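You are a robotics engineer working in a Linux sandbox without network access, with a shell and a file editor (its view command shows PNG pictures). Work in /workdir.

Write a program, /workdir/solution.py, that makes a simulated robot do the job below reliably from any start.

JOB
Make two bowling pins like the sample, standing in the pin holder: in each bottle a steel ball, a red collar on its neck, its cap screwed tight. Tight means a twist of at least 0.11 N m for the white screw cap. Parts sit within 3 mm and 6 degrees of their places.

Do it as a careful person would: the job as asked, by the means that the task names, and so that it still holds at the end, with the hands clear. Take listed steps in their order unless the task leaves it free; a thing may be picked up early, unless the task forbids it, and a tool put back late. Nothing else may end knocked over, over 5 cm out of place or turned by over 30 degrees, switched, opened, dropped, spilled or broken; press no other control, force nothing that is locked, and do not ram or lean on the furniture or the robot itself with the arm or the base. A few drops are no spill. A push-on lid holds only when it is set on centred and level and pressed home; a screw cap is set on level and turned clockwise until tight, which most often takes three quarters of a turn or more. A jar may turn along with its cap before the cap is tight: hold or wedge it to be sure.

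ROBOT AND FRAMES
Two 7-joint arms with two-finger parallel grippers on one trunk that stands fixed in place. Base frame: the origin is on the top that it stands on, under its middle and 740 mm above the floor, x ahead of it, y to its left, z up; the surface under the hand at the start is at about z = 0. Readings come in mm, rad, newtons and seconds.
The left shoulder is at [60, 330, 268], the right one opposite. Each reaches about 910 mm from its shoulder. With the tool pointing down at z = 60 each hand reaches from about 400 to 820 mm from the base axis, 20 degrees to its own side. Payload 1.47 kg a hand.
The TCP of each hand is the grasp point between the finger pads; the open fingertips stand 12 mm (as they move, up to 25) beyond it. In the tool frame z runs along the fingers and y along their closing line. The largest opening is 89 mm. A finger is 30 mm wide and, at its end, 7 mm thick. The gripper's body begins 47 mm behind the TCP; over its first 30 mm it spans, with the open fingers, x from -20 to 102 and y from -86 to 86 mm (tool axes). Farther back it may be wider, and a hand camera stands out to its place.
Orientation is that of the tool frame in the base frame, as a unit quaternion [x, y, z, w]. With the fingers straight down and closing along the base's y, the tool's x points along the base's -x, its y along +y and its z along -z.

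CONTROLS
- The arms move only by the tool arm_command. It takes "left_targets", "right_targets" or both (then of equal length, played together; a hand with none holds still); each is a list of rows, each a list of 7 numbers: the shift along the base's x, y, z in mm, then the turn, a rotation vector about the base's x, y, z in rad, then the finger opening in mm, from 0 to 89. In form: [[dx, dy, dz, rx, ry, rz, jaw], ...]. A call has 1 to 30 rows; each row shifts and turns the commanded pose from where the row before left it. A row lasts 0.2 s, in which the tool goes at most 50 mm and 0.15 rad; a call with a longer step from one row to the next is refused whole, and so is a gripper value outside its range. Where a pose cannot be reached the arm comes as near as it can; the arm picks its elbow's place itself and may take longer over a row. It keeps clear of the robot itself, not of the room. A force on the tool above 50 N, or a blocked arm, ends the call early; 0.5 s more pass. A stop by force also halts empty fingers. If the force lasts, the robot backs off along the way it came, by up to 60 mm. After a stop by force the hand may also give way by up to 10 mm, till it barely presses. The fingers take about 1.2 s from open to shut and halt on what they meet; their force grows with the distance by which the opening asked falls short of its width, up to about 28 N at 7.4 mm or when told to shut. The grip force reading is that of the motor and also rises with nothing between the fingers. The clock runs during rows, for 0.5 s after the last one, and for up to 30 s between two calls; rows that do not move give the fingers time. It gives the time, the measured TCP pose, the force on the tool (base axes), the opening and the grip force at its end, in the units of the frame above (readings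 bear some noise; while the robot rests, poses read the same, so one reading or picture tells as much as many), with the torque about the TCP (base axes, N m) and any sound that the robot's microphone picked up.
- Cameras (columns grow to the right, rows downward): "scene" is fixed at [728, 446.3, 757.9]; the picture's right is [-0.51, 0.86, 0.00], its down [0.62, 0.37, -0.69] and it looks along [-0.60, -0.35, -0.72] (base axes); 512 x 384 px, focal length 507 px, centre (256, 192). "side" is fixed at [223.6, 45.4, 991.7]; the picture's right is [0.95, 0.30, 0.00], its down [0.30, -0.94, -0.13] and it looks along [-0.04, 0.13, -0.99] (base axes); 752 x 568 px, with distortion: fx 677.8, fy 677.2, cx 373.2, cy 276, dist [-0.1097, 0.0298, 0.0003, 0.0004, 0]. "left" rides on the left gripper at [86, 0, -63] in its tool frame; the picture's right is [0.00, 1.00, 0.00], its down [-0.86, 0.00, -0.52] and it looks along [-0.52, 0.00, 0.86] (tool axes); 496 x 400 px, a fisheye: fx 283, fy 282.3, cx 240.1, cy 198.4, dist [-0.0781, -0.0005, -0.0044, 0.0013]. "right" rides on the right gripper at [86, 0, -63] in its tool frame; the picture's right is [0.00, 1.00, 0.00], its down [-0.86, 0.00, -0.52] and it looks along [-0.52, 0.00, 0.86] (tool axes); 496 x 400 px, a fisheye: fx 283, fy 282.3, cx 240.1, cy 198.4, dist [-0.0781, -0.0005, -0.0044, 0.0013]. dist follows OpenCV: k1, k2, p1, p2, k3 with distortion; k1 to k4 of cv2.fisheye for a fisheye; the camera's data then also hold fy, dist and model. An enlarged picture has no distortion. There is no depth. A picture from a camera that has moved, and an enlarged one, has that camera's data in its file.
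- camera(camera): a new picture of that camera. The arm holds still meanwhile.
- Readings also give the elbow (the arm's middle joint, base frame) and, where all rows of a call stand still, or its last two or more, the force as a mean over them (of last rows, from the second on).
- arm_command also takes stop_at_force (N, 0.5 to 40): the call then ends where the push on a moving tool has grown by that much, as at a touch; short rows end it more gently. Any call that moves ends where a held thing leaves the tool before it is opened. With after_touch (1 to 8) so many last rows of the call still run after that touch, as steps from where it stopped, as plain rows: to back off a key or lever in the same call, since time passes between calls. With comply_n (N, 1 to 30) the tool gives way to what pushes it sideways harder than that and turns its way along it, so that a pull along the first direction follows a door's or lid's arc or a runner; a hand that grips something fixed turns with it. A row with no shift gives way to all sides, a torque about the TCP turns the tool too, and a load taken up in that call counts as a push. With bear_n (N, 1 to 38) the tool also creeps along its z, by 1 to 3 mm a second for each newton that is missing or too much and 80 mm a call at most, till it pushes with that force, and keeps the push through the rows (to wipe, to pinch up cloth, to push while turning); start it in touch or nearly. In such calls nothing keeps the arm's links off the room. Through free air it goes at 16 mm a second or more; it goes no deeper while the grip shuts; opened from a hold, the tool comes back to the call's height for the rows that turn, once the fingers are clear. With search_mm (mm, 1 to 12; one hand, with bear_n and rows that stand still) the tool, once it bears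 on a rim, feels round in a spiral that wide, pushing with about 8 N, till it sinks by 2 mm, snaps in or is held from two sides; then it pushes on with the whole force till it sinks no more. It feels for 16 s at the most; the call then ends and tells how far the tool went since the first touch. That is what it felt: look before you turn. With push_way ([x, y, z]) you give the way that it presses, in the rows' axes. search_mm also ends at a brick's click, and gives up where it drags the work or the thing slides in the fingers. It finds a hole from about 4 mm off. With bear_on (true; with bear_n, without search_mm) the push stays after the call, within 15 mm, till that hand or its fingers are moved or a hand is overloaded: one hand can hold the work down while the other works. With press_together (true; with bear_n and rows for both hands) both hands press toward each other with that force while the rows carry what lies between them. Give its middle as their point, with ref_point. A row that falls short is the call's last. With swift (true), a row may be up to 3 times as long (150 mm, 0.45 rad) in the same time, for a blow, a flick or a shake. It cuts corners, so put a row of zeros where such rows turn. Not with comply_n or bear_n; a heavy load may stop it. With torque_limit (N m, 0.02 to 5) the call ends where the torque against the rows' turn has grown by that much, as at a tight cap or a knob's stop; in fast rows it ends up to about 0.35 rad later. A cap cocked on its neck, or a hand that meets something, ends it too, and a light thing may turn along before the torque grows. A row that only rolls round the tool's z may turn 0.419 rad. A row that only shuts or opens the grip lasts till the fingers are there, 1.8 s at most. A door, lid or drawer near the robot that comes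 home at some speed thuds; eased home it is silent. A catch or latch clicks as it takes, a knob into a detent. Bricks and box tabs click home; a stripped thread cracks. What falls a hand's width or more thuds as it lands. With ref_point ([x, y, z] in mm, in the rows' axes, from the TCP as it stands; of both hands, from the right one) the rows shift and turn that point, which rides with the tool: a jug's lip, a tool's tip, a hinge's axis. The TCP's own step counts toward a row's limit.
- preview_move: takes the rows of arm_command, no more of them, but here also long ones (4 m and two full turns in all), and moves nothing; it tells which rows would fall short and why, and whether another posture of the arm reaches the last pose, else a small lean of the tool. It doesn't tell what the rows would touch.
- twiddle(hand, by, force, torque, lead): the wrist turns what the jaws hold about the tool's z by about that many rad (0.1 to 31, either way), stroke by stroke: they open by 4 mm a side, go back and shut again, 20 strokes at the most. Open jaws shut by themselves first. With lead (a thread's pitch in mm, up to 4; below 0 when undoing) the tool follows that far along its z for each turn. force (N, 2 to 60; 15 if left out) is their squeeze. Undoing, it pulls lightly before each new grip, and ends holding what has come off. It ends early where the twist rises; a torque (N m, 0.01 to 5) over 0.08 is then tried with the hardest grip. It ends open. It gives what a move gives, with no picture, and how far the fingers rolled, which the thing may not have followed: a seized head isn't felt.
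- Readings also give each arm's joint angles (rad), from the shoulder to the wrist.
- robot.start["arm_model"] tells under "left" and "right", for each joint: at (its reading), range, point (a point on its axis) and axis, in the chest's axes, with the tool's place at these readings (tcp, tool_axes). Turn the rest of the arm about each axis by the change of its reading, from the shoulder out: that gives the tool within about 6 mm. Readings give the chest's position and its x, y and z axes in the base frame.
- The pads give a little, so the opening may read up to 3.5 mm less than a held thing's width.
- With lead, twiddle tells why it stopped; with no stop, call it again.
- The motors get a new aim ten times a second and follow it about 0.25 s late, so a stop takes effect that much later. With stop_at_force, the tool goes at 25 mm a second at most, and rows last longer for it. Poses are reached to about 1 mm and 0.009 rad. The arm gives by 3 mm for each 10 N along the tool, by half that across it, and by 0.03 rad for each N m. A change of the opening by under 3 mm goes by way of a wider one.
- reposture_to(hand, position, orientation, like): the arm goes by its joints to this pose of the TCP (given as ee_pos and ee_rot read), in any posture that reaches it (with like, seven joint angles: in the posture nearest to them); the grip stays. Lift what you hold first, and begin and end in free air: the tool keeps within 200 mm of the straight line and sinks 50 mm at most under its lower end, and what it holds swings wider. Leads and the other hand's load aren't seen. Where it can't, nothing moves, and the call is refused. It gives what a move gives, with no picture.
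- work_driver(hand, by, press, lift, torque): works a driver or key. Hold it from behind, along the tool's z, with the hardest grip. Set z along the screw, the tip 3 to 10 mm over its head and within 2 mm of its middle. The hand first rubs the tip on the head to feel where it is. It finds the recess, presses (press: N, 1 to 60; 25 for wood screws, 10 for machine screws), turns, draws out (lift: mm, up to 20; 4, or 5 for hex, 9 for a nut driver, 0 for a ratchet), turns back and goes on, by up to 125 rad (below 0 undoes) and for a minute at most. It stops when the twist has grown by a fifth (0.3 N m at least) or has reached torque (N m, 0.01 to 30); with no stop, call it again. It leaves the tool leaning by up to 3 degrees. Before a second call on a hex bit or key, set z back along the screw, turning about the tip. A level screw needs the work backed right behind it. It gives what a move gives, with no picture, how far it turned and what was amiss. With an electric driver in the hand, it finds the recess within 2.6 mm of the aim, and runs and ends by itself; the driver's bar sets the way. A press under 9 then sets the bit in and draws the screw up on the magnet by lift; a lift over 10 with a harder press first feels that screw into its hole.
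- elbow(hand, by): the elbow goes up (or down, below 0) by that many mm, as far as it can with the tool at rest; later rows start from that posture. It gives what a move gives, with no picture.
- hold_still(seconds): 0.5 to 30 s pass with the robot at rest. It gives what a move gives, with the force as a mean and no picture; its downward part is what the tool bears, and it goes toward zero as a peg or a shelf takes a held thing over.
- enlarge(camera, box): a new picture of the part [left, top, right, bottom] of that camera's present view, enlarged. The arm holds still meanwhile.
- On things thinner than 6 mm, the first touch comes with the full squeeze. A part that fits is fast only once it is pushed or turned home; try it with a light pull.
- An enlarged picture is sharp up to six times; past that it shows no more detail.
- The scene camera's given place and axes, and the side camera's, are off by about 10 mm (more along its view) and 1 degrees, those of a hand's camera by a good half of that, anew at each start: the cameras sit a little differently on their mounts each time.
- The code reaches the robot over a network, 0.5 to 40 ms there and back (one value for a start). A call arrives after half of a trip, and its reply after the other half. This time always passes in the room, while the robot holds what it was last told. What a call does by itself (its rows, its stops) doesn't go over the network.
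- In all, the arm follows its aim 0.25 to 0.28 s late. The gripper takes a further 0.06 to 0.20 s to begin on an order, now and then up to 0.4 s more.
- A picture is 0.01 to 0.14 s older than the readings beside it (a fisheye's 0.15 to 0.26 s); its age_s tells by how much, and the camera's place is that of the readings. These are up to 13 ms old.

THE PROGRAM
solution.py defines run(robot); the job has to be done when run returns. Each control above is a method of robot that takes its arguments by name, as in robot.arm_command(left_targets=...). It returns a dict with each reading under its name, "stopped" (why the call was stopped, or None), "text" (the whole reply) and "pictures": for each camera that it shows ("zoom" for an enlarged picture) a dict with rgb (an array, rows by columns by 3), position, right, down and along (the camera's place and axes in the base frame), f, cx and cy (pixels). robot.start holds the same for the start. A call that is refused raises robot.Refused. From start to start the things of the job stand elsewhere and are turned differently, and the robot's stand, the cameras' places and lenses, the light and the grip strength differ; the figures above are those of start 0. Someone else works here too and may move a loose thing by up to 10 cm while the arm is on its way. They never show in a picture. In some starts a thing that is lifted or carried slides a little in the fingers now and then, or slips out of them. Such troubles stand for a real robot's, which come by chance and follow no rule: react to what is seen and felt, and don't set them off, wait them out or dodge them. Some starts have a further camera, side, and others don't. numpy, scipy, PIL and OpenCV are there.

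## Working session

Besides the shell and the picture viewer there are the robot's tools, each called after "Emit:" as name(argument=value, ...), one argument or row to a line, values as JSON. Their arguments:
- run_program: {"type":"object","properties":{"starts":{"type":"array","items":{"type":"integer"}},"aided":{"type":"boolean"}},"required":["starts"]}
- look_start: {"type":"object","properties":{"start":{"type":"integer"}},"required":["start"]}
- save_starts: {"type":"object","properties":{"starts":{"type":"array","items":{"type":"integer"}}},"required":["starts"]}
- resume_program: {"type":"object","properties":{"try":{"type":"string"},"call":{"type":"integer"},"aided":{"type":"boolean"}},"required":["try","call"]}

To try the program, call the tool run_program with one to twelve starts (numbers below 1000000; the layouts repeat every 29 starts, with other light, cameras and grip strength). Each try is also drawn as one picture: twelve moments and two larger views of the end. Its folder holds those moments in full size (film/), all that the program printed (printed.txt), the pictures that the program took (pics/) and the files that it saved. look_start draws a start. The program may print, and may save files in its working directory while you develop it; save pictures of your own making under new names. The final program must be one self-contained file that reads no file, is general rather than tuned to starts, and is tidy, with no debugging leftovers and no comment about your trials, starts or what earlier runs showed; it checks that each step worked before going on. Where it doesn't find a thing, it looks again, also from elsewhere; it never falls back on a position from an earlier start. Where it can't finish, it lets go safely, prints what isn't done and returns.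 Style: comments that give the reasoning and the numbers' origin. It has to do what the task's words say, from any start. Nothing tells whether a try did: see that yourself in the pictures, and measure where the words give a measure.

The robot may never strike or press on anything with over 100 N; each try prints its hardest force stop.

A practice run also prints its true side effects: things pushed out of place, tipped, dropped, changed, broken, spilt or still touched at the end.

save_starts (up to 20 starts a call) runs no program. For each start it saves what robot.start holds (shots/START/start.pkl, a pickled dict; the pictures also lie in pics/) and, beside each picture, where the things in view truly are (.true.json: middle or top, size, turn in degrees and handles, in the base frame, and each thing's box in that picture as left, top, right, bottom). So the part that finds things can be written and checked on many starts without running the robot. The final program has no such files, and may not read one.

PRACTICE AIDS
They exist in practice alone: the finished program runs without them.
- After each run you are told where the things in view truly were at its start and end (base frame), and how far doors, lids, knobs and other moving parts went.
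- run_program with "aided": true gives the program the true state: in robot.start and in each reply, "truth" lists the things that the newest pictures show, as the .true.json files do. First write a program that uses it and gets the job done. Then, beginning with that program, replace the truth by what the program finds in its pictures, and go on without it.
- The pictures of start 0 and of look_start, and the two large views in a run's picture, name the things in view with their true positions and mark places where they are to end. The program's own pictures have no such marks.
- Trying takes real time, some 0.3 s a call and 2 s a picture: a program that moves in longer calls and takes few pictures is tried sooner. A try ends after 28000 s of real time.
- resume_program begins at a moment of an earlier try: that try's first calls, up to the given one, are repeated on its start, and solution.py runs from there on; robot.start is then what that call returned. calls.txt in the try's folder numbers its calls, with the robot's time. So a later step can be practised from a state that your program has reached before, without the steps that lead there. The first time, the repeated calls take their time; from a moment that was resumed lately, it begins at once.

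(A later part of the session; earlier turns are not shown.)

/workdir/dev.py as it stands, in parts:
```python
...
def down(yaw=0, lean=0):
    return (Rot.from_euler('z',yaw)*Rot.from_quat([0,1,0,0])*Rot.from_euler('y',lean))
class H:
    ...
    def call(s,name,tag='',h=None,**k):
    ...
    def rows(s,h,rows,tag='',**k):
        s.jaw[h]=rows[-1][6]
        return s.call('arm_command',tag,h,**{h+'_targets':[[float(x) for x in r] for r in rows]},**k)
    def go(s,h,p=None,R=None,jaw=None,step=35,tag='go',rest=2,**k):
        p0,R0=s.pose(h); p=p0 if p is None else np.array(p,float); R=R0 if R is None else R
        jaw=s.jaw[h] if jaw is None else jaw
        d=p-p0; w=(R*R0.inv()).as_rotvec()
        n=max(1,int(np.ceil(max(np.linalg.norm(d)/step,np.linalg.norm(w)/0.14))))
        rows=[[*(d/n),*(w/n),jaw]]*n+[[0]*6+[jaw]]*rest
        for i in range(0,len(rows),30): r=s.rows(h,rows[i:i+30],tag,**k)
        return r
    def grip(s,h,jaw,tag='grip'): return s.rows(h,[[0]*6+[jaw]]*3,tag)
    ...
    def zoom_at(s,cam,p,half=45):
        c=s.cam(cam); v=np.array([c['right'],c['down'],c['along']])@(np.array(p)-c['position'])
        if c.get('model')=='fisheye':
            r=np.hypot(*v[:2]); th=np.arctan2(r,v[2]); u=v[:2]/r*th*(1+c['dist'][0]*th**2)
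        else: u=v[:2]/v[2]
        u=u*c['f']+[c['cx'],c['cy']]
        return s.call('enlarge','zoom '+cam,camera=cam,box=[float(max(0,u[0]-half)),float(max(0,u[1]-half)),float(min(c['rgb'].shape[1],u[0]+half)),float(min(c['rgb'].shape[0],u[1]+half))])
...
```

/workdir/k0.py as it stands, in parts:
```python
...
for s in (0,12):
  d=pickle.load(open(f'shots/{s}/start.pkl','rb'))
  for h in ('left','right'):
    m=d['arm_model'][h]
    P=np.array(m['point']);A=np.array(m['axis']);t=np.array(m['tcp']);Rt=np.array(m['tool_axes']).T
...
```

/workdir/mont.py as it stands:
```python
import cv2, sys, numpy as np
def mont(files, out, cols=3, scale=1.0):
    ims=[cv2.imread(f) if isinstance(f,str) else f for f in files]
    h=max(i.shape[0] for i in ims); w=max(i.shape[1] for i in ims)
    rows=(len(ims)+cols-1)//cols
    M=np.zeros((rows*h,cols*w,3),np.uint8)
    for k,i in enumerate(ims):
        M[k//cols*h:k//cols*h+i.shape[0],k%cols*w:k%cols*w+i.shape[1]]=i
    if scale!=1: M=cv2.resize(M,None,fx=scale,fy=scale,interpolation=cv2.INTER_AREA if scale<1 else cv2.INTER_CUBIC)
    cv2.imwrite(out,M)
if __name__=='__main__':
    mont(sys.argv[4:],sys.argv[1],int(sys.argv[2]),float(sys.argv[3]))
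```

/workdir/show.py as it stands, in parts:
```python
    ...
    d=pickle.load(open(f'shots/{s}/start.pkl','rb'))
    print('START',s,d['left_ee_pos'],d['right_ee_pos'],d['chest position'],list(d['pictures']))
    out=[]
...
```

Emit:
run_program(
  starts=[0],
  aided=true,
)

```text
start 0: the program ran to its end; ended at 74 s after 63 calls; force stops 0; side effects: pin weight2 on the floor; pin collar2 on the floor; pin lid1 is still touched; picture: runs/004_start0/film.png
truly, at the start (base frame, mm): empty white bottle middle [165.0, 276.0, 56.0], turned 17.0 degrees; steel ball middle [282.0, 435.0, 8.0], turned 57.0 degrees; red collar middle [421.0, 133.0, 9.0], turned -120.0 degrees; empty white bottle middle [149.0, 149.0, 56.0], turned 64.0 degrees; steel ball middle [317.0, 404.0, 14.0], turned -59.0 degrees; red collar middle [400.0, 259.0, 11.0], turned 12.0 degrees; white screw cap middle [298.0, 42.0, 16.0], turned -175.0 degrees; white screw cap middle [348.0, -55.0, 16.0], turned -148.0 degrees; pin work board middle [310.0, 160.0, 73.0], turned 90.0 degrees; red t-shirt middle [348.0, 580.0, 22.0]; pin holder middle [270.0, 160.0, 15.0], turned 90.0 degrees; green long-sleeved shirt middle [319.0, -251.0, 26.0]; folded t-shirt middle [89.0, 550.0, 31.0], turned 91.0 degrees; folded t-shirt middle [90.0, 558.0, 10.0], turned 89.0 degrees
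truly, at the end (base frame, mm): empty white bottle middle [165.0, 276.0, 56.0], turned 17.0 degrees; steel ball middle [282.0, 435.0, 8.0], turned 57.0 degrees; red collar middle [421.0, 133.0, 9.0], turned -120.0 degrees; empty white bottle middle [173.0, 141.0, 20.0], turned 98.0 degrees; steel ball middle [602.0, 299.0, -732.0], turned 101.0 degrees; red collar middle [544.0, -36.0, -735.0], turned -61.0 degrees; white screw cap middle [272.0, 121.0, 102.0], turned -175.0 degrees; white screw cap middle [348.0, -55.0, 16.0], turned -147.0 degrees; pin work board middle [310.0, 160.0, 73.0], turned 90.0 degrees; pin holder middle [270.0, 158.0, 15.0], turned 90.0 degrees; red t-shirt middle [348.0, 580.0, 22.0]; green long-sleeved shirt middle [319.0, -251.0, 26.0]; folded t-shirt middle [89.0, 550.0, 31.0], turned 91.0 degrees; folded t-shirt middle [90.0, 558.0, 10.0], turned 89.0 degrees
t p=[297.2, 43.5, 36.1] q=[-0.002, 1.0, 0.005, 0.001] F=[-0.78, 0.39, 8.41] T=[0.05, 0.04, 0.01] w=30.3 g=27.5 stop=None ["right joints allow a turn about the tool's z of: [5.061, -1.745]", 'hardest press of base, trunk or arm so far: 52 N', 'stops so far: 7']
[go] t=66.0 right p=[300.3, 39.8, 167.6] q=[-0.001, 1.0, 0.002, 0.001] F=[0.04, -0.28, 0.71] T=[0.0, -0.03, 0.0] w=30.3 g=28.5 stop=None ["right joints allow a turn about the tool's z of: [5.061, -1.745]", 'heard: thud', 'hardest press of base, trunk or arm so far: 52 N', 'stops so far: 7']
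[zoom right] ['3.00 times; it has an f, cx and cy of its own']
[go] t=67.6 right p=[267.3, 122.0, 168.3] q=[-0.001, 1.0, 0.003, 0.001] F=[-0.03, 0.5, 0.09] T=[-0.03, 0.03, 0.0] w=30.3 g=28.6 stop=None ["right joints allow a turn about the tool's z of: [4.887, -1.745]", 'heard: thud', 'hardest press of base, trunk or arm so far: 52 N', 'stops so far: 7']
[go] t=68.8 right p=[270.7, 119.1, 154.2] q=[-0.001, 1.0, 0.002, 0.001] F=[-0.08, -0.06, -0.24] T=[0.01, -0.03, 0.0] w=30.3 g=27.7 stop=None ["right joints allow a turn about the tool's z of: [4.887, -1.745]", 'hardest press of base, trunk or arm so far: 52 N', 'stops so far: 7']
[] ['taken']
[go] t=73.0 right p=[270.8, 120.6, 122.4] q=[-0.001, 1.0, 0.002, 0.001] F=[-0.8, 0.0, 0.4] T=[0.0, 0.0, 0.0] w=30.3 g=28.6 stop=None ["right joints allow a turn about the tool's z of: [4.887, -1.745]", 'hardest press of base, trunk or arm so far: 52 N', 'stops so far: 7']
[grip] t=74.1 right p=[270.8, 120.6, 122.5] q=[-0.001, 1.0, 0.002, 0.001] F=[-0.31, 0.28, 0.01] T=[0.03, 0.01, 0.0] w=30.3 g=27.8 stop=None ["right joints allow a turn about the tool's z of: [4.887, -1.745]", 'hardest press of base, trunk or arm so far: 52 N', 'stops so far: 7']
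[] ['taken']
   T empty white bottle [165.0, 276.0, 56.0] yaw 17.0 tilt 0 [0.0, 112.0] {}
   T steel ball [282.0, 435.0, 8.0] yaw 57.0 tilt 0 [0.0, 16.0] {}
   T red collar [421.0, 133.0, 9.0] yaw -120.0 tilt 12 [-1.0, 19.0] {}
   T empty white bottle [173.0, 141.0, 20.0] yaw 98.0 tilt 96 [-10.0, 50.0] {}
   T steel ball [602.0, 299.0, -732.0] yaw 101.0 tilt 95 [-743.0, -721.0] {}
   T red collar [544.0, -36.0, -735.0] yaw -61.0 tilt 0 [-740.0, -730.0] {}
   T white screw cap [272.0, 121.0, 102.0] yaw -175.0 tilt 0 [92.0, 111.0] {}
   T white screw cap [348.0, -55.0, 16.0] yaw -147.0 tilt 0 [6.0, 25.0] {}
   T pin holder [270.0, 158.0, 15.0] yaw 90.0 tilt 0 [6.0, 24.0] {}
[zoom scene] ['4.80 times; it has an f, cx and cy of its own']
```

```bash
cd /workdir; cut -c1-330 runs/004_start0/printed.txt | sed "s/\"[a-z]* joints allow[^\"]*\",\?//" | grep -v "^   T" | head -60
```

```text
[go] t=3.5 right p=[249.4, 149.0, 228.5] q=[-0.707, 0.708, 0.0, 0.001] F=[-0.17, 0.29, 0.06] T=[0.0, -0.03, -0.01] w=88.7 g=0.1 stop=None []
[go] t=5.1 right p=[147.8, 148.2, 199.7] q=[-0.707, 0.708, -0.001, 0.001] F=[-0.2, 0.35, -0.14] T=[0.03, 0.02, -0.01] w=70.0 g=0.1 stop=None []
[] ['taken']
[go] t=7.5 right p=[150.1, 150.0, 76.6] q=[-0.707, 0.708, -0.001, 0.001] F=[0.06, 0.29, 0.03] T=[0.01, 0.01, -0.02] w=70.0 g=0.1 stop=None []
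[grip] t=9.2 right p=[150.1, 149.9, 76.6] q=[-0.707, 0.708, -0.001, 0.001] F=[-0.18, -0.12, 0.17] T=[0.01, 0.0, 0.02] w=39.6 g=27.8 stop=None []
[] ['taken']
[go] t=10.6 right p=[147.9, 147.3, 130.0] q=[-0.707, 0.708, -0.001, 0.001] F=[0.01, -0.28, 0.16] T=[-0.01, 0.0, 0.0] w=39.6 g=27.8 stop=None []
[go] t=12.3 right p=[271.4, 120.9, 127.1] q=[-0.707, 0.708, -0.001, 0.001] F=[0.68, 0.32, 0.01] T=[-0.01, -0.03, 0.03] w=39.6 g=27.8 stop=None []
[] ['taken']
[go] t=13.5 right p=[270.1, 119.9, 105.9] q=[-0.707, 0.708, -0.001, 0.001] F=[0.05, -0.38, -0.66] T=[0.01, 0.01, 0.01] w=39.6 g=27.9 stop=None []
[go] t=15.1 right p=[270.9, 120.1, 96.7] q=[-0.707, 0.708, -0.001, 0.001] F=[1.1, -0.6, -0.1] T=[-0.02, -0.02, -0.02] w=39.6 g=28.3 stop=stopped in row 5 (right hand): the force on the tool changed by as much as was asked; the commanded pose now lies on the row's line, as far along as the tool got ["right joints allow a turn abo
[grip] t=16.2 right p=[270.8, 120.3, 97.0] q=[-0.707, 0.708, -0.001, 0.001] F=[0.05, -0.48, -0.14] T=[-0.03, 0.0, 0.03] w=39.6 g=27.8 stop=None []
[grip] t=17.9 right p=[270.4, 121.1, 96.9] q=[-0.707, 0.708, -0.001, 0.001] F=[0.04, -0.38, 0.1] T=[0.01, -0.01, 0.0] w=59.6 g=0.0 stop=None []
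[go] t=19.5 right p=[270.2, 120.2, 180.6] q=[0.707, -0.707, 0.001, -0.001] F=[-0.01, -0.53, -0.14] T=[0.0, 0.04, -0.02] w=59.6 g=0.1 stop=None []
[zoom right] ['5.33 times; it has an f, cx and cy of its own']
[go] t=21.9 right p=[349.0, -101.3, 248.4] q=[-0.707, 0.708, -0.001, 0.001] F=[0.41, -1.13, 0.08] T=[0.02, -0.02, -0.03] w=59.6 g=0.0 stop=None []
[go] t=24.2 left p=[316.3, 403.5, 99.9] q=[0.0, 1.0, 0.0, -0.001] F=[-0.12, -0.18, -0.27] T=[0.03, 0.0, -0.03] w=39.9 g=0.1 stop=None []
[go] t=26.0 left p=[317.3, 403.0, 33.0] q=[0.0, 1.0, 0.0, -0.001] F=[0.41, 0.34, -0.23] T=[0.01, 0.02, 0.0] w=39.9 g=0.1 stop=None []
[] ['taken']
[grip] t=27.7 left p=[317.3, 403.0, 32.9] q=[0.0, 1.0, 0.0, -0.001] F=[0.19, 0.05, 0.01] T=[-0.02, -0.01, 0.0] w=16.3 g=28.0 stop=None []
[go] t=29.7 left p=[317.4, 405.2, 173.8] q=[0.0, 1.0, 0.0, -0.001] F=[0.03, -0.14, -0.07] T=[0.02, 0.0, -0.02] w=16.3 g=27.5 stop=None []
[zoom left] ['4.91 times; it has an f, cx and cy of its own']
[go] t=31.9 left p=[298.9, 200.2, 175.9] q=[0.0, 1.0, 0.0, -0.001] F=[-0.37, -0.74, 0.01] T=[0.0, 0.04, 0.02] w=16.3 g=27.7 stop=None []
[go] t=33.0 left p=[285.9, 163.8, 175.9] q=[0.0, 1.0, 0.001, -0.001] F=[0.2, 0.4, -0.8] T=[-0.02, 0.0, 0.01] w=16.3 g=27.8 stop=stopped in row 3 (left hand): the arm was blocked (upper arm on something outside); the commanded pose is now the measured one [ 'the le
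[] ['taken']
[go] t=33.9 left p=[285.0, 158.0, 169.7] q=[-0.01, 1.0, 0.0, -0.004] F=[-0.1, -0.8, 0.2] T=[-0.01, -0.03, 0.03] w=16.3 g=27.6 stop=stopped in row 2 (left hand): the arm was blocked (upper arm on something outside); the commanded pose is now the measured one [ 'the le
[] ['taken']
[grip] t=35.9 left p=[285.1, 157.9, 169.6] q=[-0.01, 1.0, 0.0, -0.004] F=[-0.14, 0.09, -0.1] T=[0.01, -0.01, -0.02] w=35.2 g=0.0 stop=None [ 'the left upper arm leant on something, up to 11 N', 'heard: thud', 'hardest press of base, trunk or arm so far: 48 N', 'stops
[go] t=36.7 left p=[283.1, 153.3, 170.4] q=[-0.011, 1.0, -0.004, -0.007] F=[-0.4, -0.3, -0.1] T=[-0.01, -0.01, 0.0] w=35.2 g=0.0 stop=stopped in row 2 (left hand): the arm was blocked (upper arm on something outside); the commanded pose is now the measured one [ 'the
[zoom left] ['5.00 times; it has an f, cx and cy of its own']
[go] t=38.7 left p=[400.1, 259.5, 179.4] q=[-0.011, 1.0, -0.004, -0.007] F=[0.45, 0.75, -0.05] T=[-0.01, 0.02, -0.04] w=60.0 g=0.0 stop=None [ 'the left upper arm leant on something, up to 8 N', 'hardest press of base, trunk or arm so far: 48 N', 'stops so far: 3'
[go] t=41.2 left p=[401.2, 258.0, 31.8] q=[-0.011, 1.0, -0.004, -0.007] F=[0.03, 0.12, -0.25] T=[0.01, -0.02, 0.05] w=60.0 g=0.1 stop=None [ 'hardest press of base, trunk or arm so far: 48 N', 'stops so far: 3']
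[grip] t=43.0 left p=[401.1, 258.0, 31.8] q=[-0.011, 1.0, -0.004, -0.007] F=[0.09, -0.1, 0.36] T=[0.01, 0.01, 0.02] w=36.8 g=27.7 stop=None [ 'hardest press of base, trunk or arm so far: 48 N', 'stops so far: 3']
[go] t=44.7 left p=[397.8, 260.4, 169.0] q=[-0.011, 1.0, -0.004, -0.007] F=[-0.48, -0.16, 0.58] T=[0.01, 0.02, 0.03] w=36.8 g=28.2 stop=None [ 'hardest press of base, trunk or arm so far: 48 N', 'stops so far: 3']
[zoom left] ['3.01 times; it has an f, cx and cy of its own']
[go] t=46.7 left p=[282.2, 131.6, 170.7] q=[-0.014, 1.0, -0.007, -0.008] F=[-0.9, -0.3, 0.3] T=[0.0, -0.03, 0.03] w=36.8 g=27.5 stop=stopped in row 7 (left hand): the arm was blocked; the commanded pose is now the measured one [ 'the left upper arm leant on something
[go] t=47.5 left p=[280.1, 129.8, 169.0] q=[-0.014, 1.0, -0.009, -0.011] F=[-0.4, -0.7, 0.3] T=[0.0, 0.0, -0.02] w=36.8 g=28.2 stop=stopped in row 2 (left hand): the arm was blocked (upper arm on something outside); the commanded pose is now the measured one [ 'the l
[] ['taken']
[go] t=49.3 left p=[278.7, 127.7, 154.5] q=[-0.019, 1.0, -0.013, -0.016] F=[-0.1, 0.3, -0.2] T=[0.0, -0.01, 0.01] w=36.8 g=28.2 stop=stopped in row 7 (left hand): the arm was blocked (upper arm on something outside); the commanded pose is now the measured one [ 'the 
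[grip] t=50.5 left p=[278.9, 127.7, 154.5] q=[-0.019, 1.0, -0.013, -0.016] F=[-0.2, 0.2, 0.05] T=[-0.01, 0.0, 0.03] w=36.8 g=28.8 stop=None [ 'the left upper arm leant on something, up to 8 N', 'hardest press of base, trunk or arm so far: 52 N', 'stops so far: 6']
[] ['taken']
[grip] t=52.0 left p=[278.9, 127.7, 154.5] q=[-0.019, 1.0, -0.013, -0.016] F=[0.17, -0.07, -0.23] T=[-0.02, -0.01, 0.0] w=54.6 g=0.1 stop=None [ 'hardest press of base, trunk or arm so far: 52 N', 'stops so far: 6']
[go] t=53.7 left p=[289.6, 127.1, 158.2] q=[-0.019, 1.0, -0.015, -0.017] F=[0.2, 0.2, -0.3] T=[0.02, -0.02, 0.03] w=54.6 g=0.0 stop=stopped in row 2 (left hand): the arm was blocked (upper arm on something outside); the commanded pose is now the measured one [ 'the l
[zoom left] ['5.35 times; it has an f, cx and cy of its own']
[go] t=56.7 left p=[398.7, 400.7, 279.5] q=[-0.019, 1.0, -0.015, -0.017] F=[0.04, 0.8, 0.08] T=[0.01, 0.03, 0.0] w=54.6 g=0.0 stop=None [ 'hardest press of base, trunk or arm so far: 52 N', 'stops so far: 7']
[go] t=60.0 right p=[298.7, 41.1, 180.3] q=[-0.001, 1.0, -0.002, 0.0] F=[-0.22, 0.16, -0.25] T=[0.02, -0.01, -0.01] w=54.1 g=0.1 stop=None [ 'hardest press of base, trunk or arm so far: 52 N', 'stops so far: 7']
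[go] t=62.6 right p=[297.6, 43.8, 37.1] q=[-0.003, 1.0, 0.006, 0.001] F=[-0.51, -0.68, 8.9] T=[0.31, 0.03, 0.04] w=55.4 g=1.5 stop=None [ 'hardest press of base, trunk or arm so far: 52 N', 'stops so far: 7']
[grip] t=64.3 right p=[297.2, 43.5, 36.1] q=[-0.002, 1.0, 0.005, 0.001] F=[-0.78, 0.39, 8.41] T=[0.05, 0.04, 0.01] w=30.3 g=27.5 stop=None [ 'hardest press of base, trunk or arm so far: 52 N', 'stops so far: 7']
[go] t=66.0 right p=[300.3, 39.8, 167.6] q=[-0.001, 1.0, 0.002, 0.001] F=[0.04, -0.28, 0.71] T=[0.0, -0.03, 0.0] w=30.3 g=28.5 stop=None [ 'heard: thud', 'hardest press of base, trunk or arm so far: 52 N', 'stops so far: 7']
[zoom right] ['3.00 times; it has an f, cx and cy of its own']
[go] t=67.6 right p=[267.3, 122.0, 168.3] q=[-0.001, 1.0, 0.003, 0.001] F=[-0.03, 0.5, 0.09] T=[-0.03, 0.03, 0.0] w=30.3 g=28.6 stop=None [ 'heard: thud', 'hardest press of base, trunk or arm so far: 52 N', 'stops so far: 7']
[go] t=68.8 right p=[270.7, 119.1, 154.2] q=[-0.001, 1.0, 0.002, 0.001] F=[-0.08, -0.06, -0.24] T=[0.01, -0.03, 0.0] w=30.3 g=27.7 stop=None [ 'hardest press of base, trunk or arm so far: 52 N', 'stops so far: 7']
[] ['taken']
[go] t=73.0 right p=[270.8, 120.6, 122.4] q=[-0.001, 1.0, 0.002, 0.001] F=[-0.8, 0.0, 0.4] T=[0.0, 0.0, 0.0] w=30.3 g=28.6 stop=None [ 'hardest press of base, trunk or arm so far: 52 N', 'stops so far: 7']
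[grip] t=74.1 right p=[270.8, 120.6, 122.5] q=[-0.001, 1.0, 0.002, 0.001] F=[-0.31, 0.28, 0.01] T=[0.03, 0.01, 0.0] w=30.3 g=27.8 stop=None [ 'hardest press of base, trunk or arm so far: 52 N', 'stops so far: 7']
[] ['taken']
[zoom scene] ['4.80 times; it has an f, cx and cy of its own']
```

View /workdir/runs/004_start0/film.png

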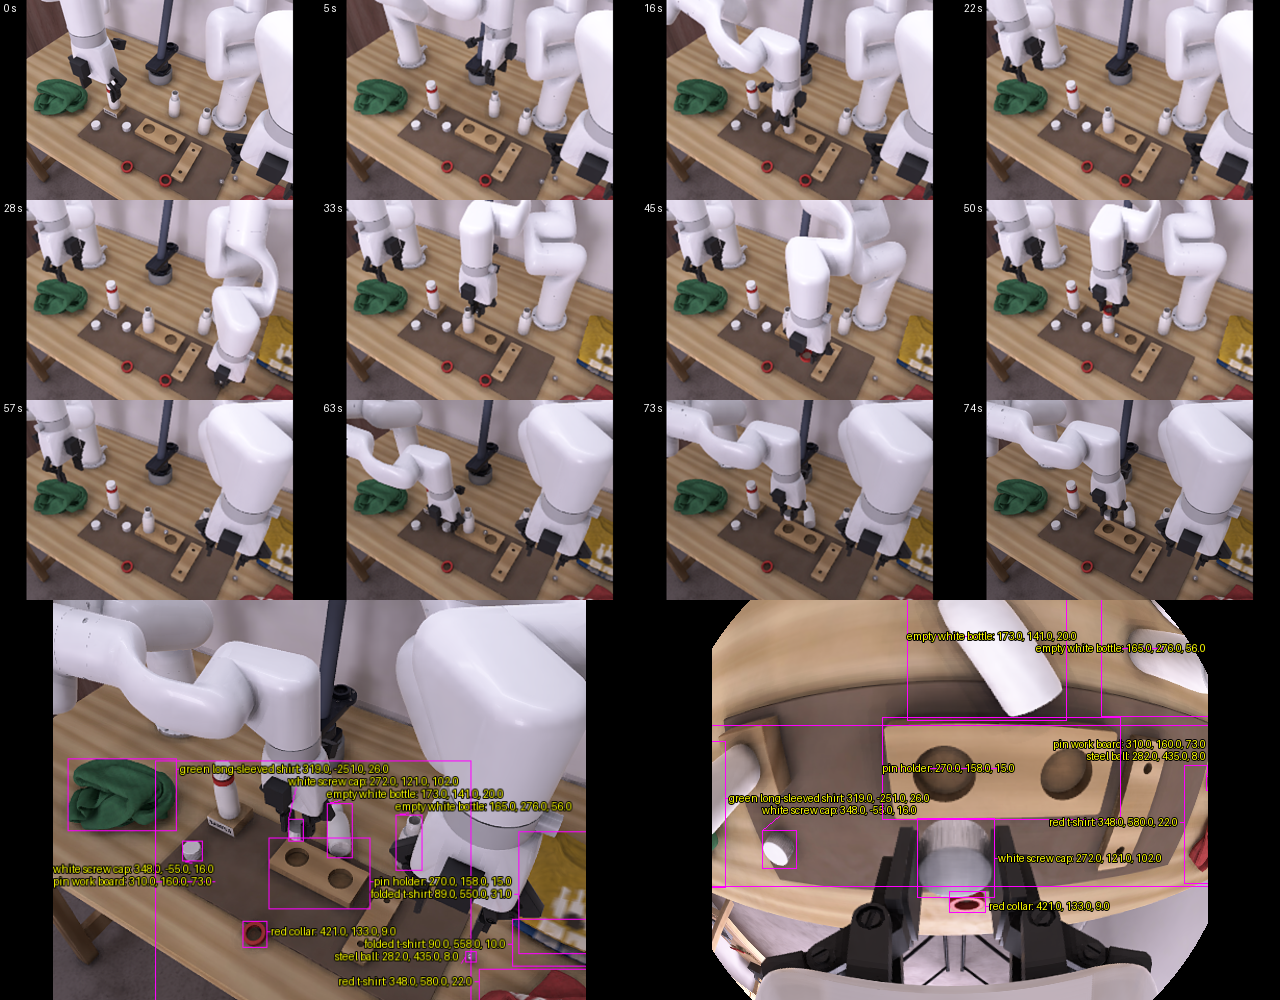

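```bash
cd /workdir; cat > kin.py <<'E'
import numpy as np, cv2
from scipy.spatial.transform import Rotation as Rot
SIGN={'left':np.array([-1,1,-1,1,-1,1,-1.]),'right':np.array([1,1,1,1,1,1,-1.])}
SH={'left':np.array([60,330,268.]),'right':np.array([60,-330,268.])}
LO=np.array([-3.054,-2.024,-3.054,-.052,-3.054,-1.658,-3.054]);HI=np.array([3.054,2.059,3.054,3.159,3.054,3.106,3.054])
UP=np.array([52.5,0,293]);FO=np.array([-77.5,0,342.5]);HA=np.array([-76,0,246.8]);FLIP=np.diag([-1.,-1,1])
def rz(a):
    c,s=np.cos(a),np.sin(a);o=np.zeros_like(c);return np.stack([c,-s,o,s,c,o,o,o,o+1],-1).reshape(np.shape(a)+(3,3))
def ry(a):
    c,s=np.cos(a),np.sin(a);o=np.zeros_like(c);return np.stack([c,o,s,o,o+1,o,-s,o,c],-1).reshape(np.shape(a)+(3,3))
def frames(h,q):
    t=np.asarray(q)*SIGN[h];R=[rz(t[...,0])]
    for j in range(1,7): R.append(R[-1]@(ry if j%2 else rz)(t[...,j]))
    S=SH[h]+0*t[...,:3];E=S+R[2]@UP;W=E+R[3]@FO;T=W+R[5]@HA
    R[6]=R[6]@FLIP
    return R,[S,S,S,E,W,W,T]
def fk(h,q):
    R,P=frames(h,q);return P[6],R[6]
def ik(h,p,Rt,n=180):
    t7=np.tile(np.linspace(LO[6],HI[6],n),2);br=np.repeat([1,-1],n)
    R6=Rt@FLIP@rz(-t7);W=p-SH[h]-R6@HA
    a,b=np.linalg.norm(UP),np.linalg.norm(FO)
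    c=((W**2).sum(1)-a*a-b*b)/(2*a*b)
    t4=np.arctan2(UP[0],UP[2])-np.arctan2(FO[0],FO[2])+np.arccos(np.clip(c,-1,1))
    w4=ry(-t4)@UP+FO;w6=np.einsum('nji,nj->ni',R6,W)
    s5=-w6[:,1]/w4[:,0];ok=(abs(c)<1)&(abs(s5)<1);s5=np.clip(s5,-1,1)
    t5=np.arctan2(s5,br*np.sqrt(1-s5**2))
    t6=np.arctan2(w4[:,0]*np.cos(t5),w4[:,2])-np.arctan2(w6[:,0],w6[:,2])
    R3=R6@ry(-t6)@rz(-t5)@ry(-t4)
    out=[]
    for s in(1,-1):
        t=np.stack([np.arctan2(s*R3[:,1,2],s*R3[:,0,2]),s*np.arccos(np.clip(R3[:,2,2],-1,1)),np.arctan2(s*R3[:,2,1],-s*R3[:,2,0]),t4,t5,(t6+np.pi)%(2*np.pi)-np.pi,t7],1)*SIGN[h]
        out.append(t[ok&((t>LO)&(t<HI)).all(1)])
    return np.vstack(out)
def project(c,P):
    v=(np.asarray(P,float)-c['position'])@np.array([c['right'],c['down'],c['along']]).T
    r=np.hypot(v[...,0],v[...,1])+1e-9
    if c.get('model')=='fisheye':
        t=np.arctan2(r,v[...,2]);k=c['dist'];s=t*(1+k[0]*t**2+k[1]*t**4+k[2]*t**6+k[3]*t**8)/r
    elif 'dist' in c:
        t=r/v[...,2];k=c['dist'];s=(1+k[0]*t**2+k[1]*t**4)/v[...,2]
    else: s=1/v[...,2]
    return v[...,:2]*s[...,None]*[c['f'],c.get('fy',c['f'])]+[c['cx'],c['cy']]
def load(png):
    import json
    c=json.load(open(png[:-4]+'.json'));c={k:np.array(v) if isinstance(v,list) else v for k,v in c.items()}
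    c['rgb']=cv2.imread(png)[...,::-1].copy();return c
if __name__=='__main__':
    import pickle
    np.set_printoptions(precision=3,suppress=True,linewidth=150)
    for s in (0,3,12):
        d=pickle.load(open(f'shots/{s}/start.pkl','rb'))
        for h in SH:
            q=d['arm_model'][h]['at'];p,R=fk(h,q);print(p,d[h+'_ee_pos'],frames(h,q)[1][3],d[h+'_elbow'])
            Q=ik(h,p,R);e=np.abs(Q-q).max(1);print(len(Q),e.min(),np.abs(fk(h,Q)[0]-p).max(),np.abs(fk(h,Q)[1]-R).max())
E
python3 kin.py
cat > t1.py <<'E'
from kin import *
from mont import mont
import sys
ims=[]
for s,cam in [(21,'scene'),(22,'scene'),(25,'scene'),(3,'scene'),(0,'side'),(12,'side'),(3,'side'),(2,'side'),(28,'scene')]:
    c=load(f'shots/{s}/pics/000_{cam}.png');im=c['rgb'][...,::-1].copy()
    for z in range(0,800,100):
        for x,col in((0,(0,0,255)),(100,(0,255,0)),(-100,(255,0,0))):
            u=project(c,[x,0,z]);cv2.circle(im,tuple(int(a) for a in u),3,col,-1)
    ims.append(im if cam=='scene' else cv2.resize(im,(512,384)))
mont(ims,'v/a.png',3)
E
python3 t1.py
```

```text
[427.287 477.576 298.065] [427.3, 477.4, 297.9] [ 46.012 286.188 562.092] [45.3, 286.8, 561.8]
209 0.041488804897295894 3.979039320256561e-13 8.11308485670903e-16
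[387.496  56.735 282.117] [387.6, 56.9, 282.3] [ 113.429 -269.665  554.549] [112.0, -270.2, 554.0]
194 0.014798037599602201 3.410605131648481e-13 9.993362474342016e-16
[410.165 492.281 331.6  ] [410.2, 492.3, 331.5] [ 26.653 305.05  562.738] [24.7, 302.9, 563.0]
207 0.015734690190123635 4.547473508864641e-13 1.1699354592747957e-15
[462.459  18.131 284.462] [462.4, 18.1, 284.3] [ 144.463 -266.599  546.301] [144.4, -264.4, 547.5]
148 0.003105588413783833 3.410605131648481e-13 6.725712651742266e-16
[ 68.3   730.37  356.327] [68.2, 730.4, 356.4] [ 57.265 305.538 564.647] [56.1, 306.6, 562.9]
183 0.05572988900429454 3.979039320256561e-13 9.229270993282856e-16
[459.108  58.12  257.677] [459.0, 58.3, 257.8] [ 157.403 -242.284  535.252] [156.2, -243.1, 531.2]
148 0.08552180833923656 5.684341886080801e-13 6.436637247503318e-16
```

View /workdir/v/a.png

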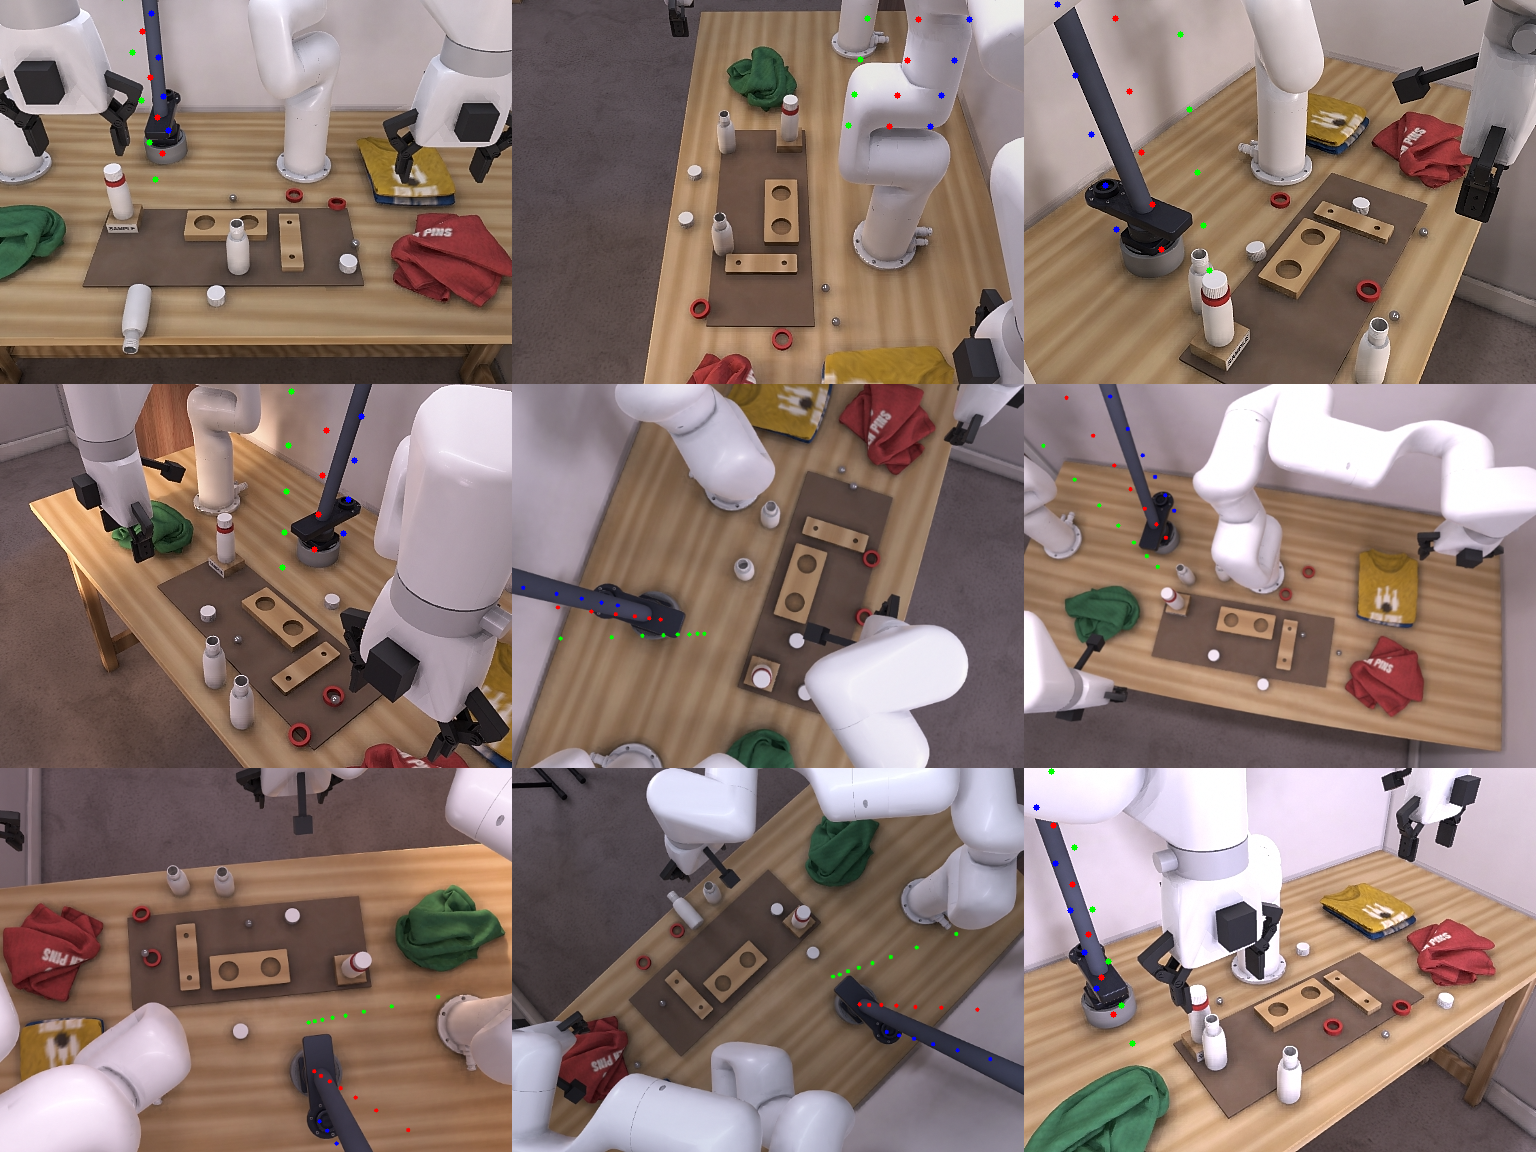

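```bash
cd /workdir; cat > solution.py <<'E'
import sys,pickle; sys.path.insert(0,'/workdir')
from dev import *
import kin
def run(robot):
    s=H(robot); R='right'; L='left'
    log=[]
    def Q(h): return np.array(s.r[h+'_joint angles'])
    def rep(h,p,Rm,like=None,score=None):
        S=kin.ik(h,np.array(p,float),Rm.as_matrix(),720)
        q0=Q(h); t0=s.r['t']
        like=S[np.argmin(((S-q0)**2).sum(1) if score is None else score(S))]
        try: s.call('reposture_to','rep',hand=h,position=list(map(float,p)),orientation=list(map(float,Rm.as_quat())),like=list(map(float,like)))
        except robot.Refused as e: print('REFUSED',e)
        print('    like',like,'got',Q(h),'dq',np.abs(like-q0).max(),'dt',s.r['t']-t0)
    s.go(L,[400,560,330])
    for k,(xa,jaws) in enumerate([([0,0,1],(89,55,16)),([1,0,0],(89,)),([0,0,-1],(37,))]):
        xa=np.array(xa,float); za=np.array([0,1.,0]); Rm=Rot.from_matrix(np.c_[xa,np.cross(za,xa),za])
        rep(R,[330,160,380],Rm,score=lambda S:-kin.frames(R,S)[1][3][:,2]+20*np.abs(S-Q(R)).sum(1))
        for j in jaws:
            s.grip(R,j); print('POSE',s.r['right_ee_pos'],s.r['right_ee_rot'],s.r['right_gripper_width'],s.r['right_joint angles'])
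            s.zoom_at('side',[330,90,380],150)
        s.call('camera',camera='side'); s.call('camera',camera='scene')
    rep(R,[400,-150,300],down(0))
    # elbow choice of like
    for ez in (560,500,420):
        rep(L,[330,250,250],down(1.0),score=lambda S:np.abs(kin.frames(L,S)[1][3][:,2]-ez)+200*(kin.frames(L,S)[1][3][:,1]<300)+20*np.abs(S-Q(L)).sum(1))
        s.call('camera',camera='side'); s.call('camera',camera='scene'); print('Q',Q(L),Q(R))
        for d in ([0,0,0],[0,0,-40],[0,0,-40],[0,0,40],[0,0,40],[40,0,0],[0,40,0],[-40,-40,0]):
            q0=Q(L); s.rows(L,[[*d,0,0,0,89]]+[[0]*6+[89]]*3,'row'); print('   ',d,Q(L),s.r['left_elbow']); log.append((L,q0,Q(L)))
    pickle.dump(log,open('log.pkl','wb'))
E
```

```text
(no output)
```

Emit:
run_program(
  starts=[0],
)

```text
start 0: the program crashed; ended at 43 s after 32 calls; force stops 0; side effects: none; picture: runs/005_start0/film.png
truly, at the start (base frame, mm): empty white bottle middle [165.0, 276.0, 56.0], turned 17.0 degrees; steel ball middle [282.0, 435.0, 8.0], turned 57.0 degrees; red collar middle [421.0, 133.0, 9.0], turned -120.0 degrees; empty white bottle middle [149.0, 149.0, 56.0], turned 64.0 degrees; steel ball middle [317.0, 404.0, 14.0], turned -59.0 degrees; red collar middle [400.0, 259.0, 11.0], turned 12.0 degrees; white screw cap middle [298.0, 42.0, 16.0], turned -175.0 degrees; white screw cap middle [348.0, -55.0, 16.0], turned -148.0 degrees; pin work board middle [310.0, 160.0, 73.0], turned 90.0 degrees; red t-shirt middle [348.0, 580.0, 22.0]; pin holder middle [270.0, 160.0, 15.0], turned 90.0 degrees; green long-sleeved shirt middle [319.0, -251.0, 26.0]; folded t-shirt middle [89.0, 550.0, 31.0], turned 91.0 degrees; folded t-shirt middle [90.0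, 558.0, 10.0], turned 89.0 degrees
truly, at the end (base frame, mm): empty white bottle middle [165.0, 276.0, 56.0], turned 17.0 degrees; steel ball middle [282.0, 435.0, 8.0], turned 57.0 degrees; red collar middle [421.0, 133.0, 9.0], turned -120.0 degrees; empty white bottle middle [149.0, 149.0, 56.0], turned 64.0 degrees; steel ball middle [317.0, 404.0, 14.0], turned -59.0 degrees; red collar middle [400.0, 259.0, 11.0], turned 12.0 degrees; white screw cap middle [298.0, 42.0, 16.0], turned -175.0 degrees; white screw cap middle [348.0, -55.0, 16.0], turned -148.0 degrees; pin holder middle [270.0, 160.0, 15.0], turned 90.0 degrees; pin work board middle [310.0, 160.0, 73.0], turned 90.0 degrees; green long-sleeved shirt middle [319.0, -251.0, 26.0]; red t-shirt middle [348.0, 580.0, 22.0]; folded t-shirt middle [89.0, 550.0, 31.0], turned 91.0 degrees
 -1.04  1.19] [78.2, 304.6, 564.1]
[row] t=36.9 left p=[330.5, 248.6, 171.0] q=[-0.479, 0.878, 0.0, 0.0] F=[0.08, -0.3, -0.59] T=[-0.03, 0.04, -0.04] w=88.8 g=0.1 stop=None ["left joints allow a turn about the tool's z of: [4.189, -2.967]"]
    [0, 0, -40] [-0.64 -0.08  0.89  2.27 -3.07 -0.92  1.2 ] [89.5, 303.1, 560.3]
[row] t=38.2 left p=[328.6, 248.6, 210.7] q=[-0.478, 0.878, 0.0, 0.0] F=[0.04, 0.05, 0.67] T=[0.01, -0.02, -0.02] w=88.8 g=0.1 stop=None ["left joints allow a turn about the tool's z of: [4.189, -2.967]"]
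    [0, 0, 40] [-0.64 -0.16  0.84  2.21 -3.   -1.04  1.12] [72.7, 291.7, 563.1]
[row] t=39.6 left p=[329.0, 248.8, 250.9] q=[-0.479, 0.878, 0.0, 0.0] F=[-0.21, 0.13, 0.51] T=[-0.02, 0.01, 0.0] w=88.8 g=0.0 stop=None ["left joints allow a turn about the tool's z of: [4.189, -2.967]"]
    [0, 0, 40] [-0.64 -0.21  0.8   2.13 -2.98 -1.17  1.09] [59.8, 284.6, 561.9]
[row] t=41.4 left p=[371.4, 249.0, 249.8] q=[-0.478, 0.878, 0.0, 0.0] F=[0.27, -0.18, 0.1] T=[0.01, 0.0, 0.04] w=88.8 g=0.0 stop=None ["left joints allow a turn about the tool's z of: [4.189, -2.793]"]
    [40, 0, 0] [-1.35 -0.07  1.54  1.98 -3.06 -1.17  1.16] [105.2, 300.3, 560.1]
[row] t=42.7 left p=[370.0, 289.3, 250.9] q=[-0.479, 0.878, 0.0, 0.0] F=[-0.01, 0.34, 0.1] T=[-0.02, 0.01, 0.02] w=88.8 g=0.0 stop=None ["left joints allow a turn about the tool's z of: [4.014, -2.967]"]
    [0, 40, 0] [-1.26 -0.14  1.29  2.01 -3.   -1.17  0.96] [101.5, 289.3, 559.8]
Traceback (most recent call last):
  File "solution.py", line 29, in run
    q0=Q(L); s.rows(L,[[*d,0,0,0,89]]+[[0]*6+[89]]*3,'row'); print('   ',d,Q(L),s.r['left_elbow']); log.append((L,q0,Q(L)))
             ~~~~~~^^^^^^^^^^^^^^^^^^^^^^^^^^^^^^^^^^^^^^^^
  File "/workdir/dev.py", line 21, in rows
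    return s.call('arm_command',tag,h,**{h+'_targets':[[float(x) for x in r] for r in rows]},**k)
           ~~~~~~^^^^^^^^^^^^^^^^^^^^^^^^^^^^^^^^^^^^^^^^^^^^^^^^^^^^^^^^^^^^^^^^^^^^^^^^^^^^^^^^
  File "/workdir/dev.py", line 11, in call
    r=getattr(s.robot,name)(**k)
Refused: row 1 steps farther than a row can; nothing moved
```

```bash
cd /workdir; cat > pr.sh <<'E'
cat $1/printed.txt | sed "s/\"[a-z]* joints allow[^\"]*\",\?//" | cut -c1-${2:-260}
E
d=$(ls -d runs/* | tail -1); echo $d; bash pr.sh $d | grep -v "^\[row\|taken"; ls $d/pics/*.png
```

```text
runs/005_start0
[go] t=1.6 left p=[400.3, 561.6, 329.6] q=[0.0, 1.0, 0.0, 0.0] F=[-0.26, 0.36, -0.09] T=[-0.01, 0.01, 0.01] w=88.8 g=0.0 stop=None []
[rep] t=6.8 right p=[329.5, 159.8, 379.7] q=[0.5, 0.501, 0.499, -0.5] F=[0.3, 0.1, -0.7] T=[0.01, 0.0, -0.01] w=88.7 g=0.1 stop=None []
    like [ 0.63  0.25  0.03  2.24 -1.02 -1.18 -0.54] got [ 2.61 -1.29 -1.42  2.07 -2.81 -0.02  1.56] dq 2.454071063301658 dt 5.199999999999999
[grip] t=8.0 right p=[329.9, 159.7, 379.9] q=[0.5, 0.5, 0.499, -0.5] F=[0.14, 0.26, 0.04] T=[-0.03, 0.01, 0.01] w=88.7 g=0.1 stop=None []
POSE [329.9, 159.7, 379.9] [0.5, 0.5, 0.499, -0.5] 88.7 [2.606, -1.293, -1.417, 2.07, -2.81, -0.017, 1.557]
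[zoom side] ['1.84 times; it has an f, cx and cy of its own']
[grip] t=9.7 right p=[329.9, 159.7, 379.9] q=[0.501, 0.5, 0.499, -0.5] F=[0.22, 0.02, -0.06] T=[0.02, -0.01, 0.0] w=54.7 g=0.1 stop=None []
POSE [329.9, 159.7, 379.9] [0.501, 0.5, 0.499, -0.5] 54.7 [2.606, -1.293, -1.417, 2.07, -2.81, -0.017, 1.557]
[zoom side] ['1.84 times; it has an f, cx and cy of its own']
[grip] t=11.5 right p=[329.9, 159.7, 379.9] q=[0.501, 0.5, 0.499, -0.5] F=[0.0, -0.11, 0.1] T=[0.03, 0.0, 0.03] w=16.0 g=0.1 stop=None []
POSE [329.9, 159.7, 379.9] [0.501, 0.5, 0.499, -0.5] 16.0 [2.606, -1.293, -1.417, 2.07, -2.81, -0.017, 1.557]
[zoom side] ['1.84 times; it has an f, cx and cy of its own']
[rep] t=17.9 right p=[330.1, 160.2, 379.4] q=[0.708, -0.001, 0.0, -0.706] F=[0.5, 0.3, 0.1] T=[-0.01, -0.01, 0.0] w=16.0 g=0.0 stop=None []
    like [ 2.04 -0.39 -1.07  2.31  2.08  0.62  1.  ] got [ 0.37 -0.2   0.45  2.36  2.16  0.98 -0.76] dq 4.890446978606487 dt 6.399999999999999
[grip] t=20.1 right p=[329.8, 160.2, 380.2] q=[0.708, -0.001, 0.0, -0.706] F=[-0.11, 0.17, 0.26] T=[0.01, -0.01, -0.03] w=89.0 g=0.0 stop=None []
POSE [329.8, 160.2, 380.2] [0.708, -0.001, 0.0, -0.706] 89.0 [0.368, -0.201, 0.445, 2.36, 2.157, 0.976, -0.752]
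[zoom side] ['1.84 times; it has an f, cx and cy of its own']
[rep] t=22.6 right p=[330.0, 159.9, 379.9] q=[-0.498, 0.501, 0.501, 0.5] F=[-0.3, -0.1, 0.6] T=[0.02, 0.01, -0.02] w=89.0 g=0.0 stop=None []
    like [ 0.38 -0.2   0.43  2.36  2.16  0.98 -0.81] got [ 1.32 -0.2  -0.45  2.34  2.12  0.84  0.72] dq 0.059285118219749355 dt 2.5
[grip] t=24.6 right p=[329.8, 159.9, 379.8] q=[-0.499, 0.5, 0.5, 0.5] F=[-0.03, -0.12, -0.01] T=[-0.01, 0.0, 0.0] w=36.8 g=0.1 stop=None []
POSE [329.8, 159.9, 379.8] [-0.499, 0.5, 0.5, 0.5] 36.8 [1.321, -0.195, -0.45, 2.344, 2.124, 0.84, 0.719]
[zoom side] ['1.84 times; it has an f, cx and cy of its own']
[rep] t=27.9 right p=[399.2, -150.2, 300.4] q=[0.001, 1.0, 0.001, 0.002] F=[-0.6, 0.6, 0.0] T=[-0.03, 0.02, -0.01] w=36.8 g=0.0 stop=None []
    like [ 1.01 -0.36 -0.45  2.15 -0.16  1.32  2.51] got [ 2.11  0.95 -2.14  2.1   0.76  1.66  2.93] dq 2.2824096594600176 dt 3.299999999999997
[rep] t=32.8 left p=[330.0, 250.7, 250.0] q=[-0.478, 0.878, 0.001, 0.0] F=[0.7, -0.1, 0.2] T=[0.02, 0.03, -0.01] w=88.8 g=0.0 stop=None []
    like [-0.39 -0.17  0.6   2.12 -3.04 -1.16  1.16] got [-0.41 -0.17  0.62  2.12 -3.04 -1.16  1.15] dq 3.100594769624479 dt 4.899999999999999
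Q [-0.41 -0.17  0.62  2.12 -3.04 -1.16  1.15] [ 2.11  0.95 -2.14  2.09  0.76  1.66  2.93]
    [0, 0, 0] [-0.41 -0.17  0.62  2.12 -3.04 -1.16  1.15] [65.4, 297.1, 563.5]
    [0, 0, -40] [-0.41 -0.12  0.64  2.2  -3.06 -1.04  1.19] [78.2, 304.6, 564.1]
    [0, 0, -40] [-0.64 -0.08  0.89  2.27 -3.07 -0.92  1.2 ] [89.5, 303.1, 560.3]
    [0, 0, 40] [-0.64 -0.16  0.84  2.21 -3.   -1.04  1.12] [72.7, 291.7, 563.1]
    [0, 0, 40] [-0.64 -0.21  0.8   2.13 -2.98 -1.17  1.09] [59.8, 284.6, 561.9]
    [40, 0, 0] [-1.35 -0.07  1.54  1.98 -3.06 -1.17  1.16] [105.2, 300.3, 560.1]
    [0, 40, 0] [-1.26 -0.14  1.29  2.01 -3.   -1.17  0.96] [101.5, 289.3, 559.8]
Traceback (most recent call last):
  File "solution.py", line 29, in run
    q0=Q(L); s.rows(L,[[*d,0,0,0,89]]+[[0]*6+[89]]*3,'row'); print('   ',d,Q(L),s.r['left_elbow']); log.append((L,q0,Q(L)))
             ~~~~~~^^^^^^^^^^^^^^^^^^^^^^^^^^^^^^^^^^^^^^^^
  File "/workdir/dev.py", line 21, in rows
    return s.call('arm_command',tag,h,**{h+'_targets':[[float(x) for x in r] for r in rows]},**k)
           ~~~~~~^^^^^^^^^^^^^^^^^^^^^^^^^^^^^^^^^^^^^^^^^^^^^^^^^^^^^^^^^^^^^^^^^^^^^^^^^^^^^^^^
  File "/workdir/dev.py", line 11, in call
    r=getattr(s.robot,name)(**k)
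Refused: row 1 steps farther than a row can; nothing moved
runs/005_start0/pics/000_left.png
runs/005_start0/pics/000_right.png
runs/005_start0/pics/000_scene.png
runs/005_start0/pics/000_side.png
runs/005_start0/pics/005_zoom.png
runs/005_start0/pics/007_zoom.png
runs/005_start0/pics/009_zoom.png
runs/005_start0/pics/010_side.png
runs/005_start0/pics/011_scene.png
runs/005_start0/pics/015_zoom.png
runs/005_start0/pics/016_side.png
runs/005_start0/pics/017_scene.png
runs/005_start0/pics/020_zoom.png
runs/005_start0/pics/021_side.png
runs/005_start0/pics/022_scene.png
runs/005_start0/pics/026_side.png
runs/005_start0/pics/027_scene.png
```

```bash
cd /workdir; sed -i "s/'right':np.array(\[1,1,1,1,1,1,-1.\])/'right':np.ones(7)/" kin.py; cat > t2.py <<'E'
from kin import *
from mont import mont
d='runs/005_start0/pics/'
ims=[]
for f,p,q in [('005',[329.9,159.7,379.9],[.5,.5,.499,-.5]),('007',[329.9,159.7,379.9],[.5,.5,.499,-.5]),('009',[329.9,159.7,379.9],[.5,.5,.499,-.5]),('015',[329.8,160.2,380.2],[.708,-.001,0,-.706]),('020',[329.8,159.9,379.8],[-.499,.5,.5,.5])]:
    c=load(d+f+'_zoom.png');R=Rot.from_quat(q).as_matrix()
    # rectify on the plane through the tool axis
    a,z=np.meshgrid(np.arange(-130,130,.5),np.arange(-230,50,.5))
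    ax=R[:,0] if f=='015' else R[:,1]
    P=np.array(p)+a[...,None]*ax+z[...,None]*R[:,2]
    u=project(c,P).astype(np.float32);im=cv2.remap(c['rgb'][...,::-1].copy(),u[...,0],u[...,1],cv2.INTER_CUBIC)
    for k in range(-120,130,20):
        x=int((k+130)*2);im[::4,x]=(0,255,0) if k else (0,0,255);cv2.putText(im,str(k),(x-12,555),0,.33,(0,255,255))
    for k in range(-220,50,20):
        y=int((k+230)*2);im[y,::4]=(0,255,0) if k else (0,0,255);cv2.putText(im,str(k),(0,y),0,.35,(0,255,255))
    ims.append(im)
mont(ims,'v/a.png',3)
E
python3 t2.py;  python3 mont.py v/b.png 3 0.8 runs/005_start0/pics/{010_side,016_side,026_side,011_scene,017_scene,027_scene}.png
```

```text
(no output)
```

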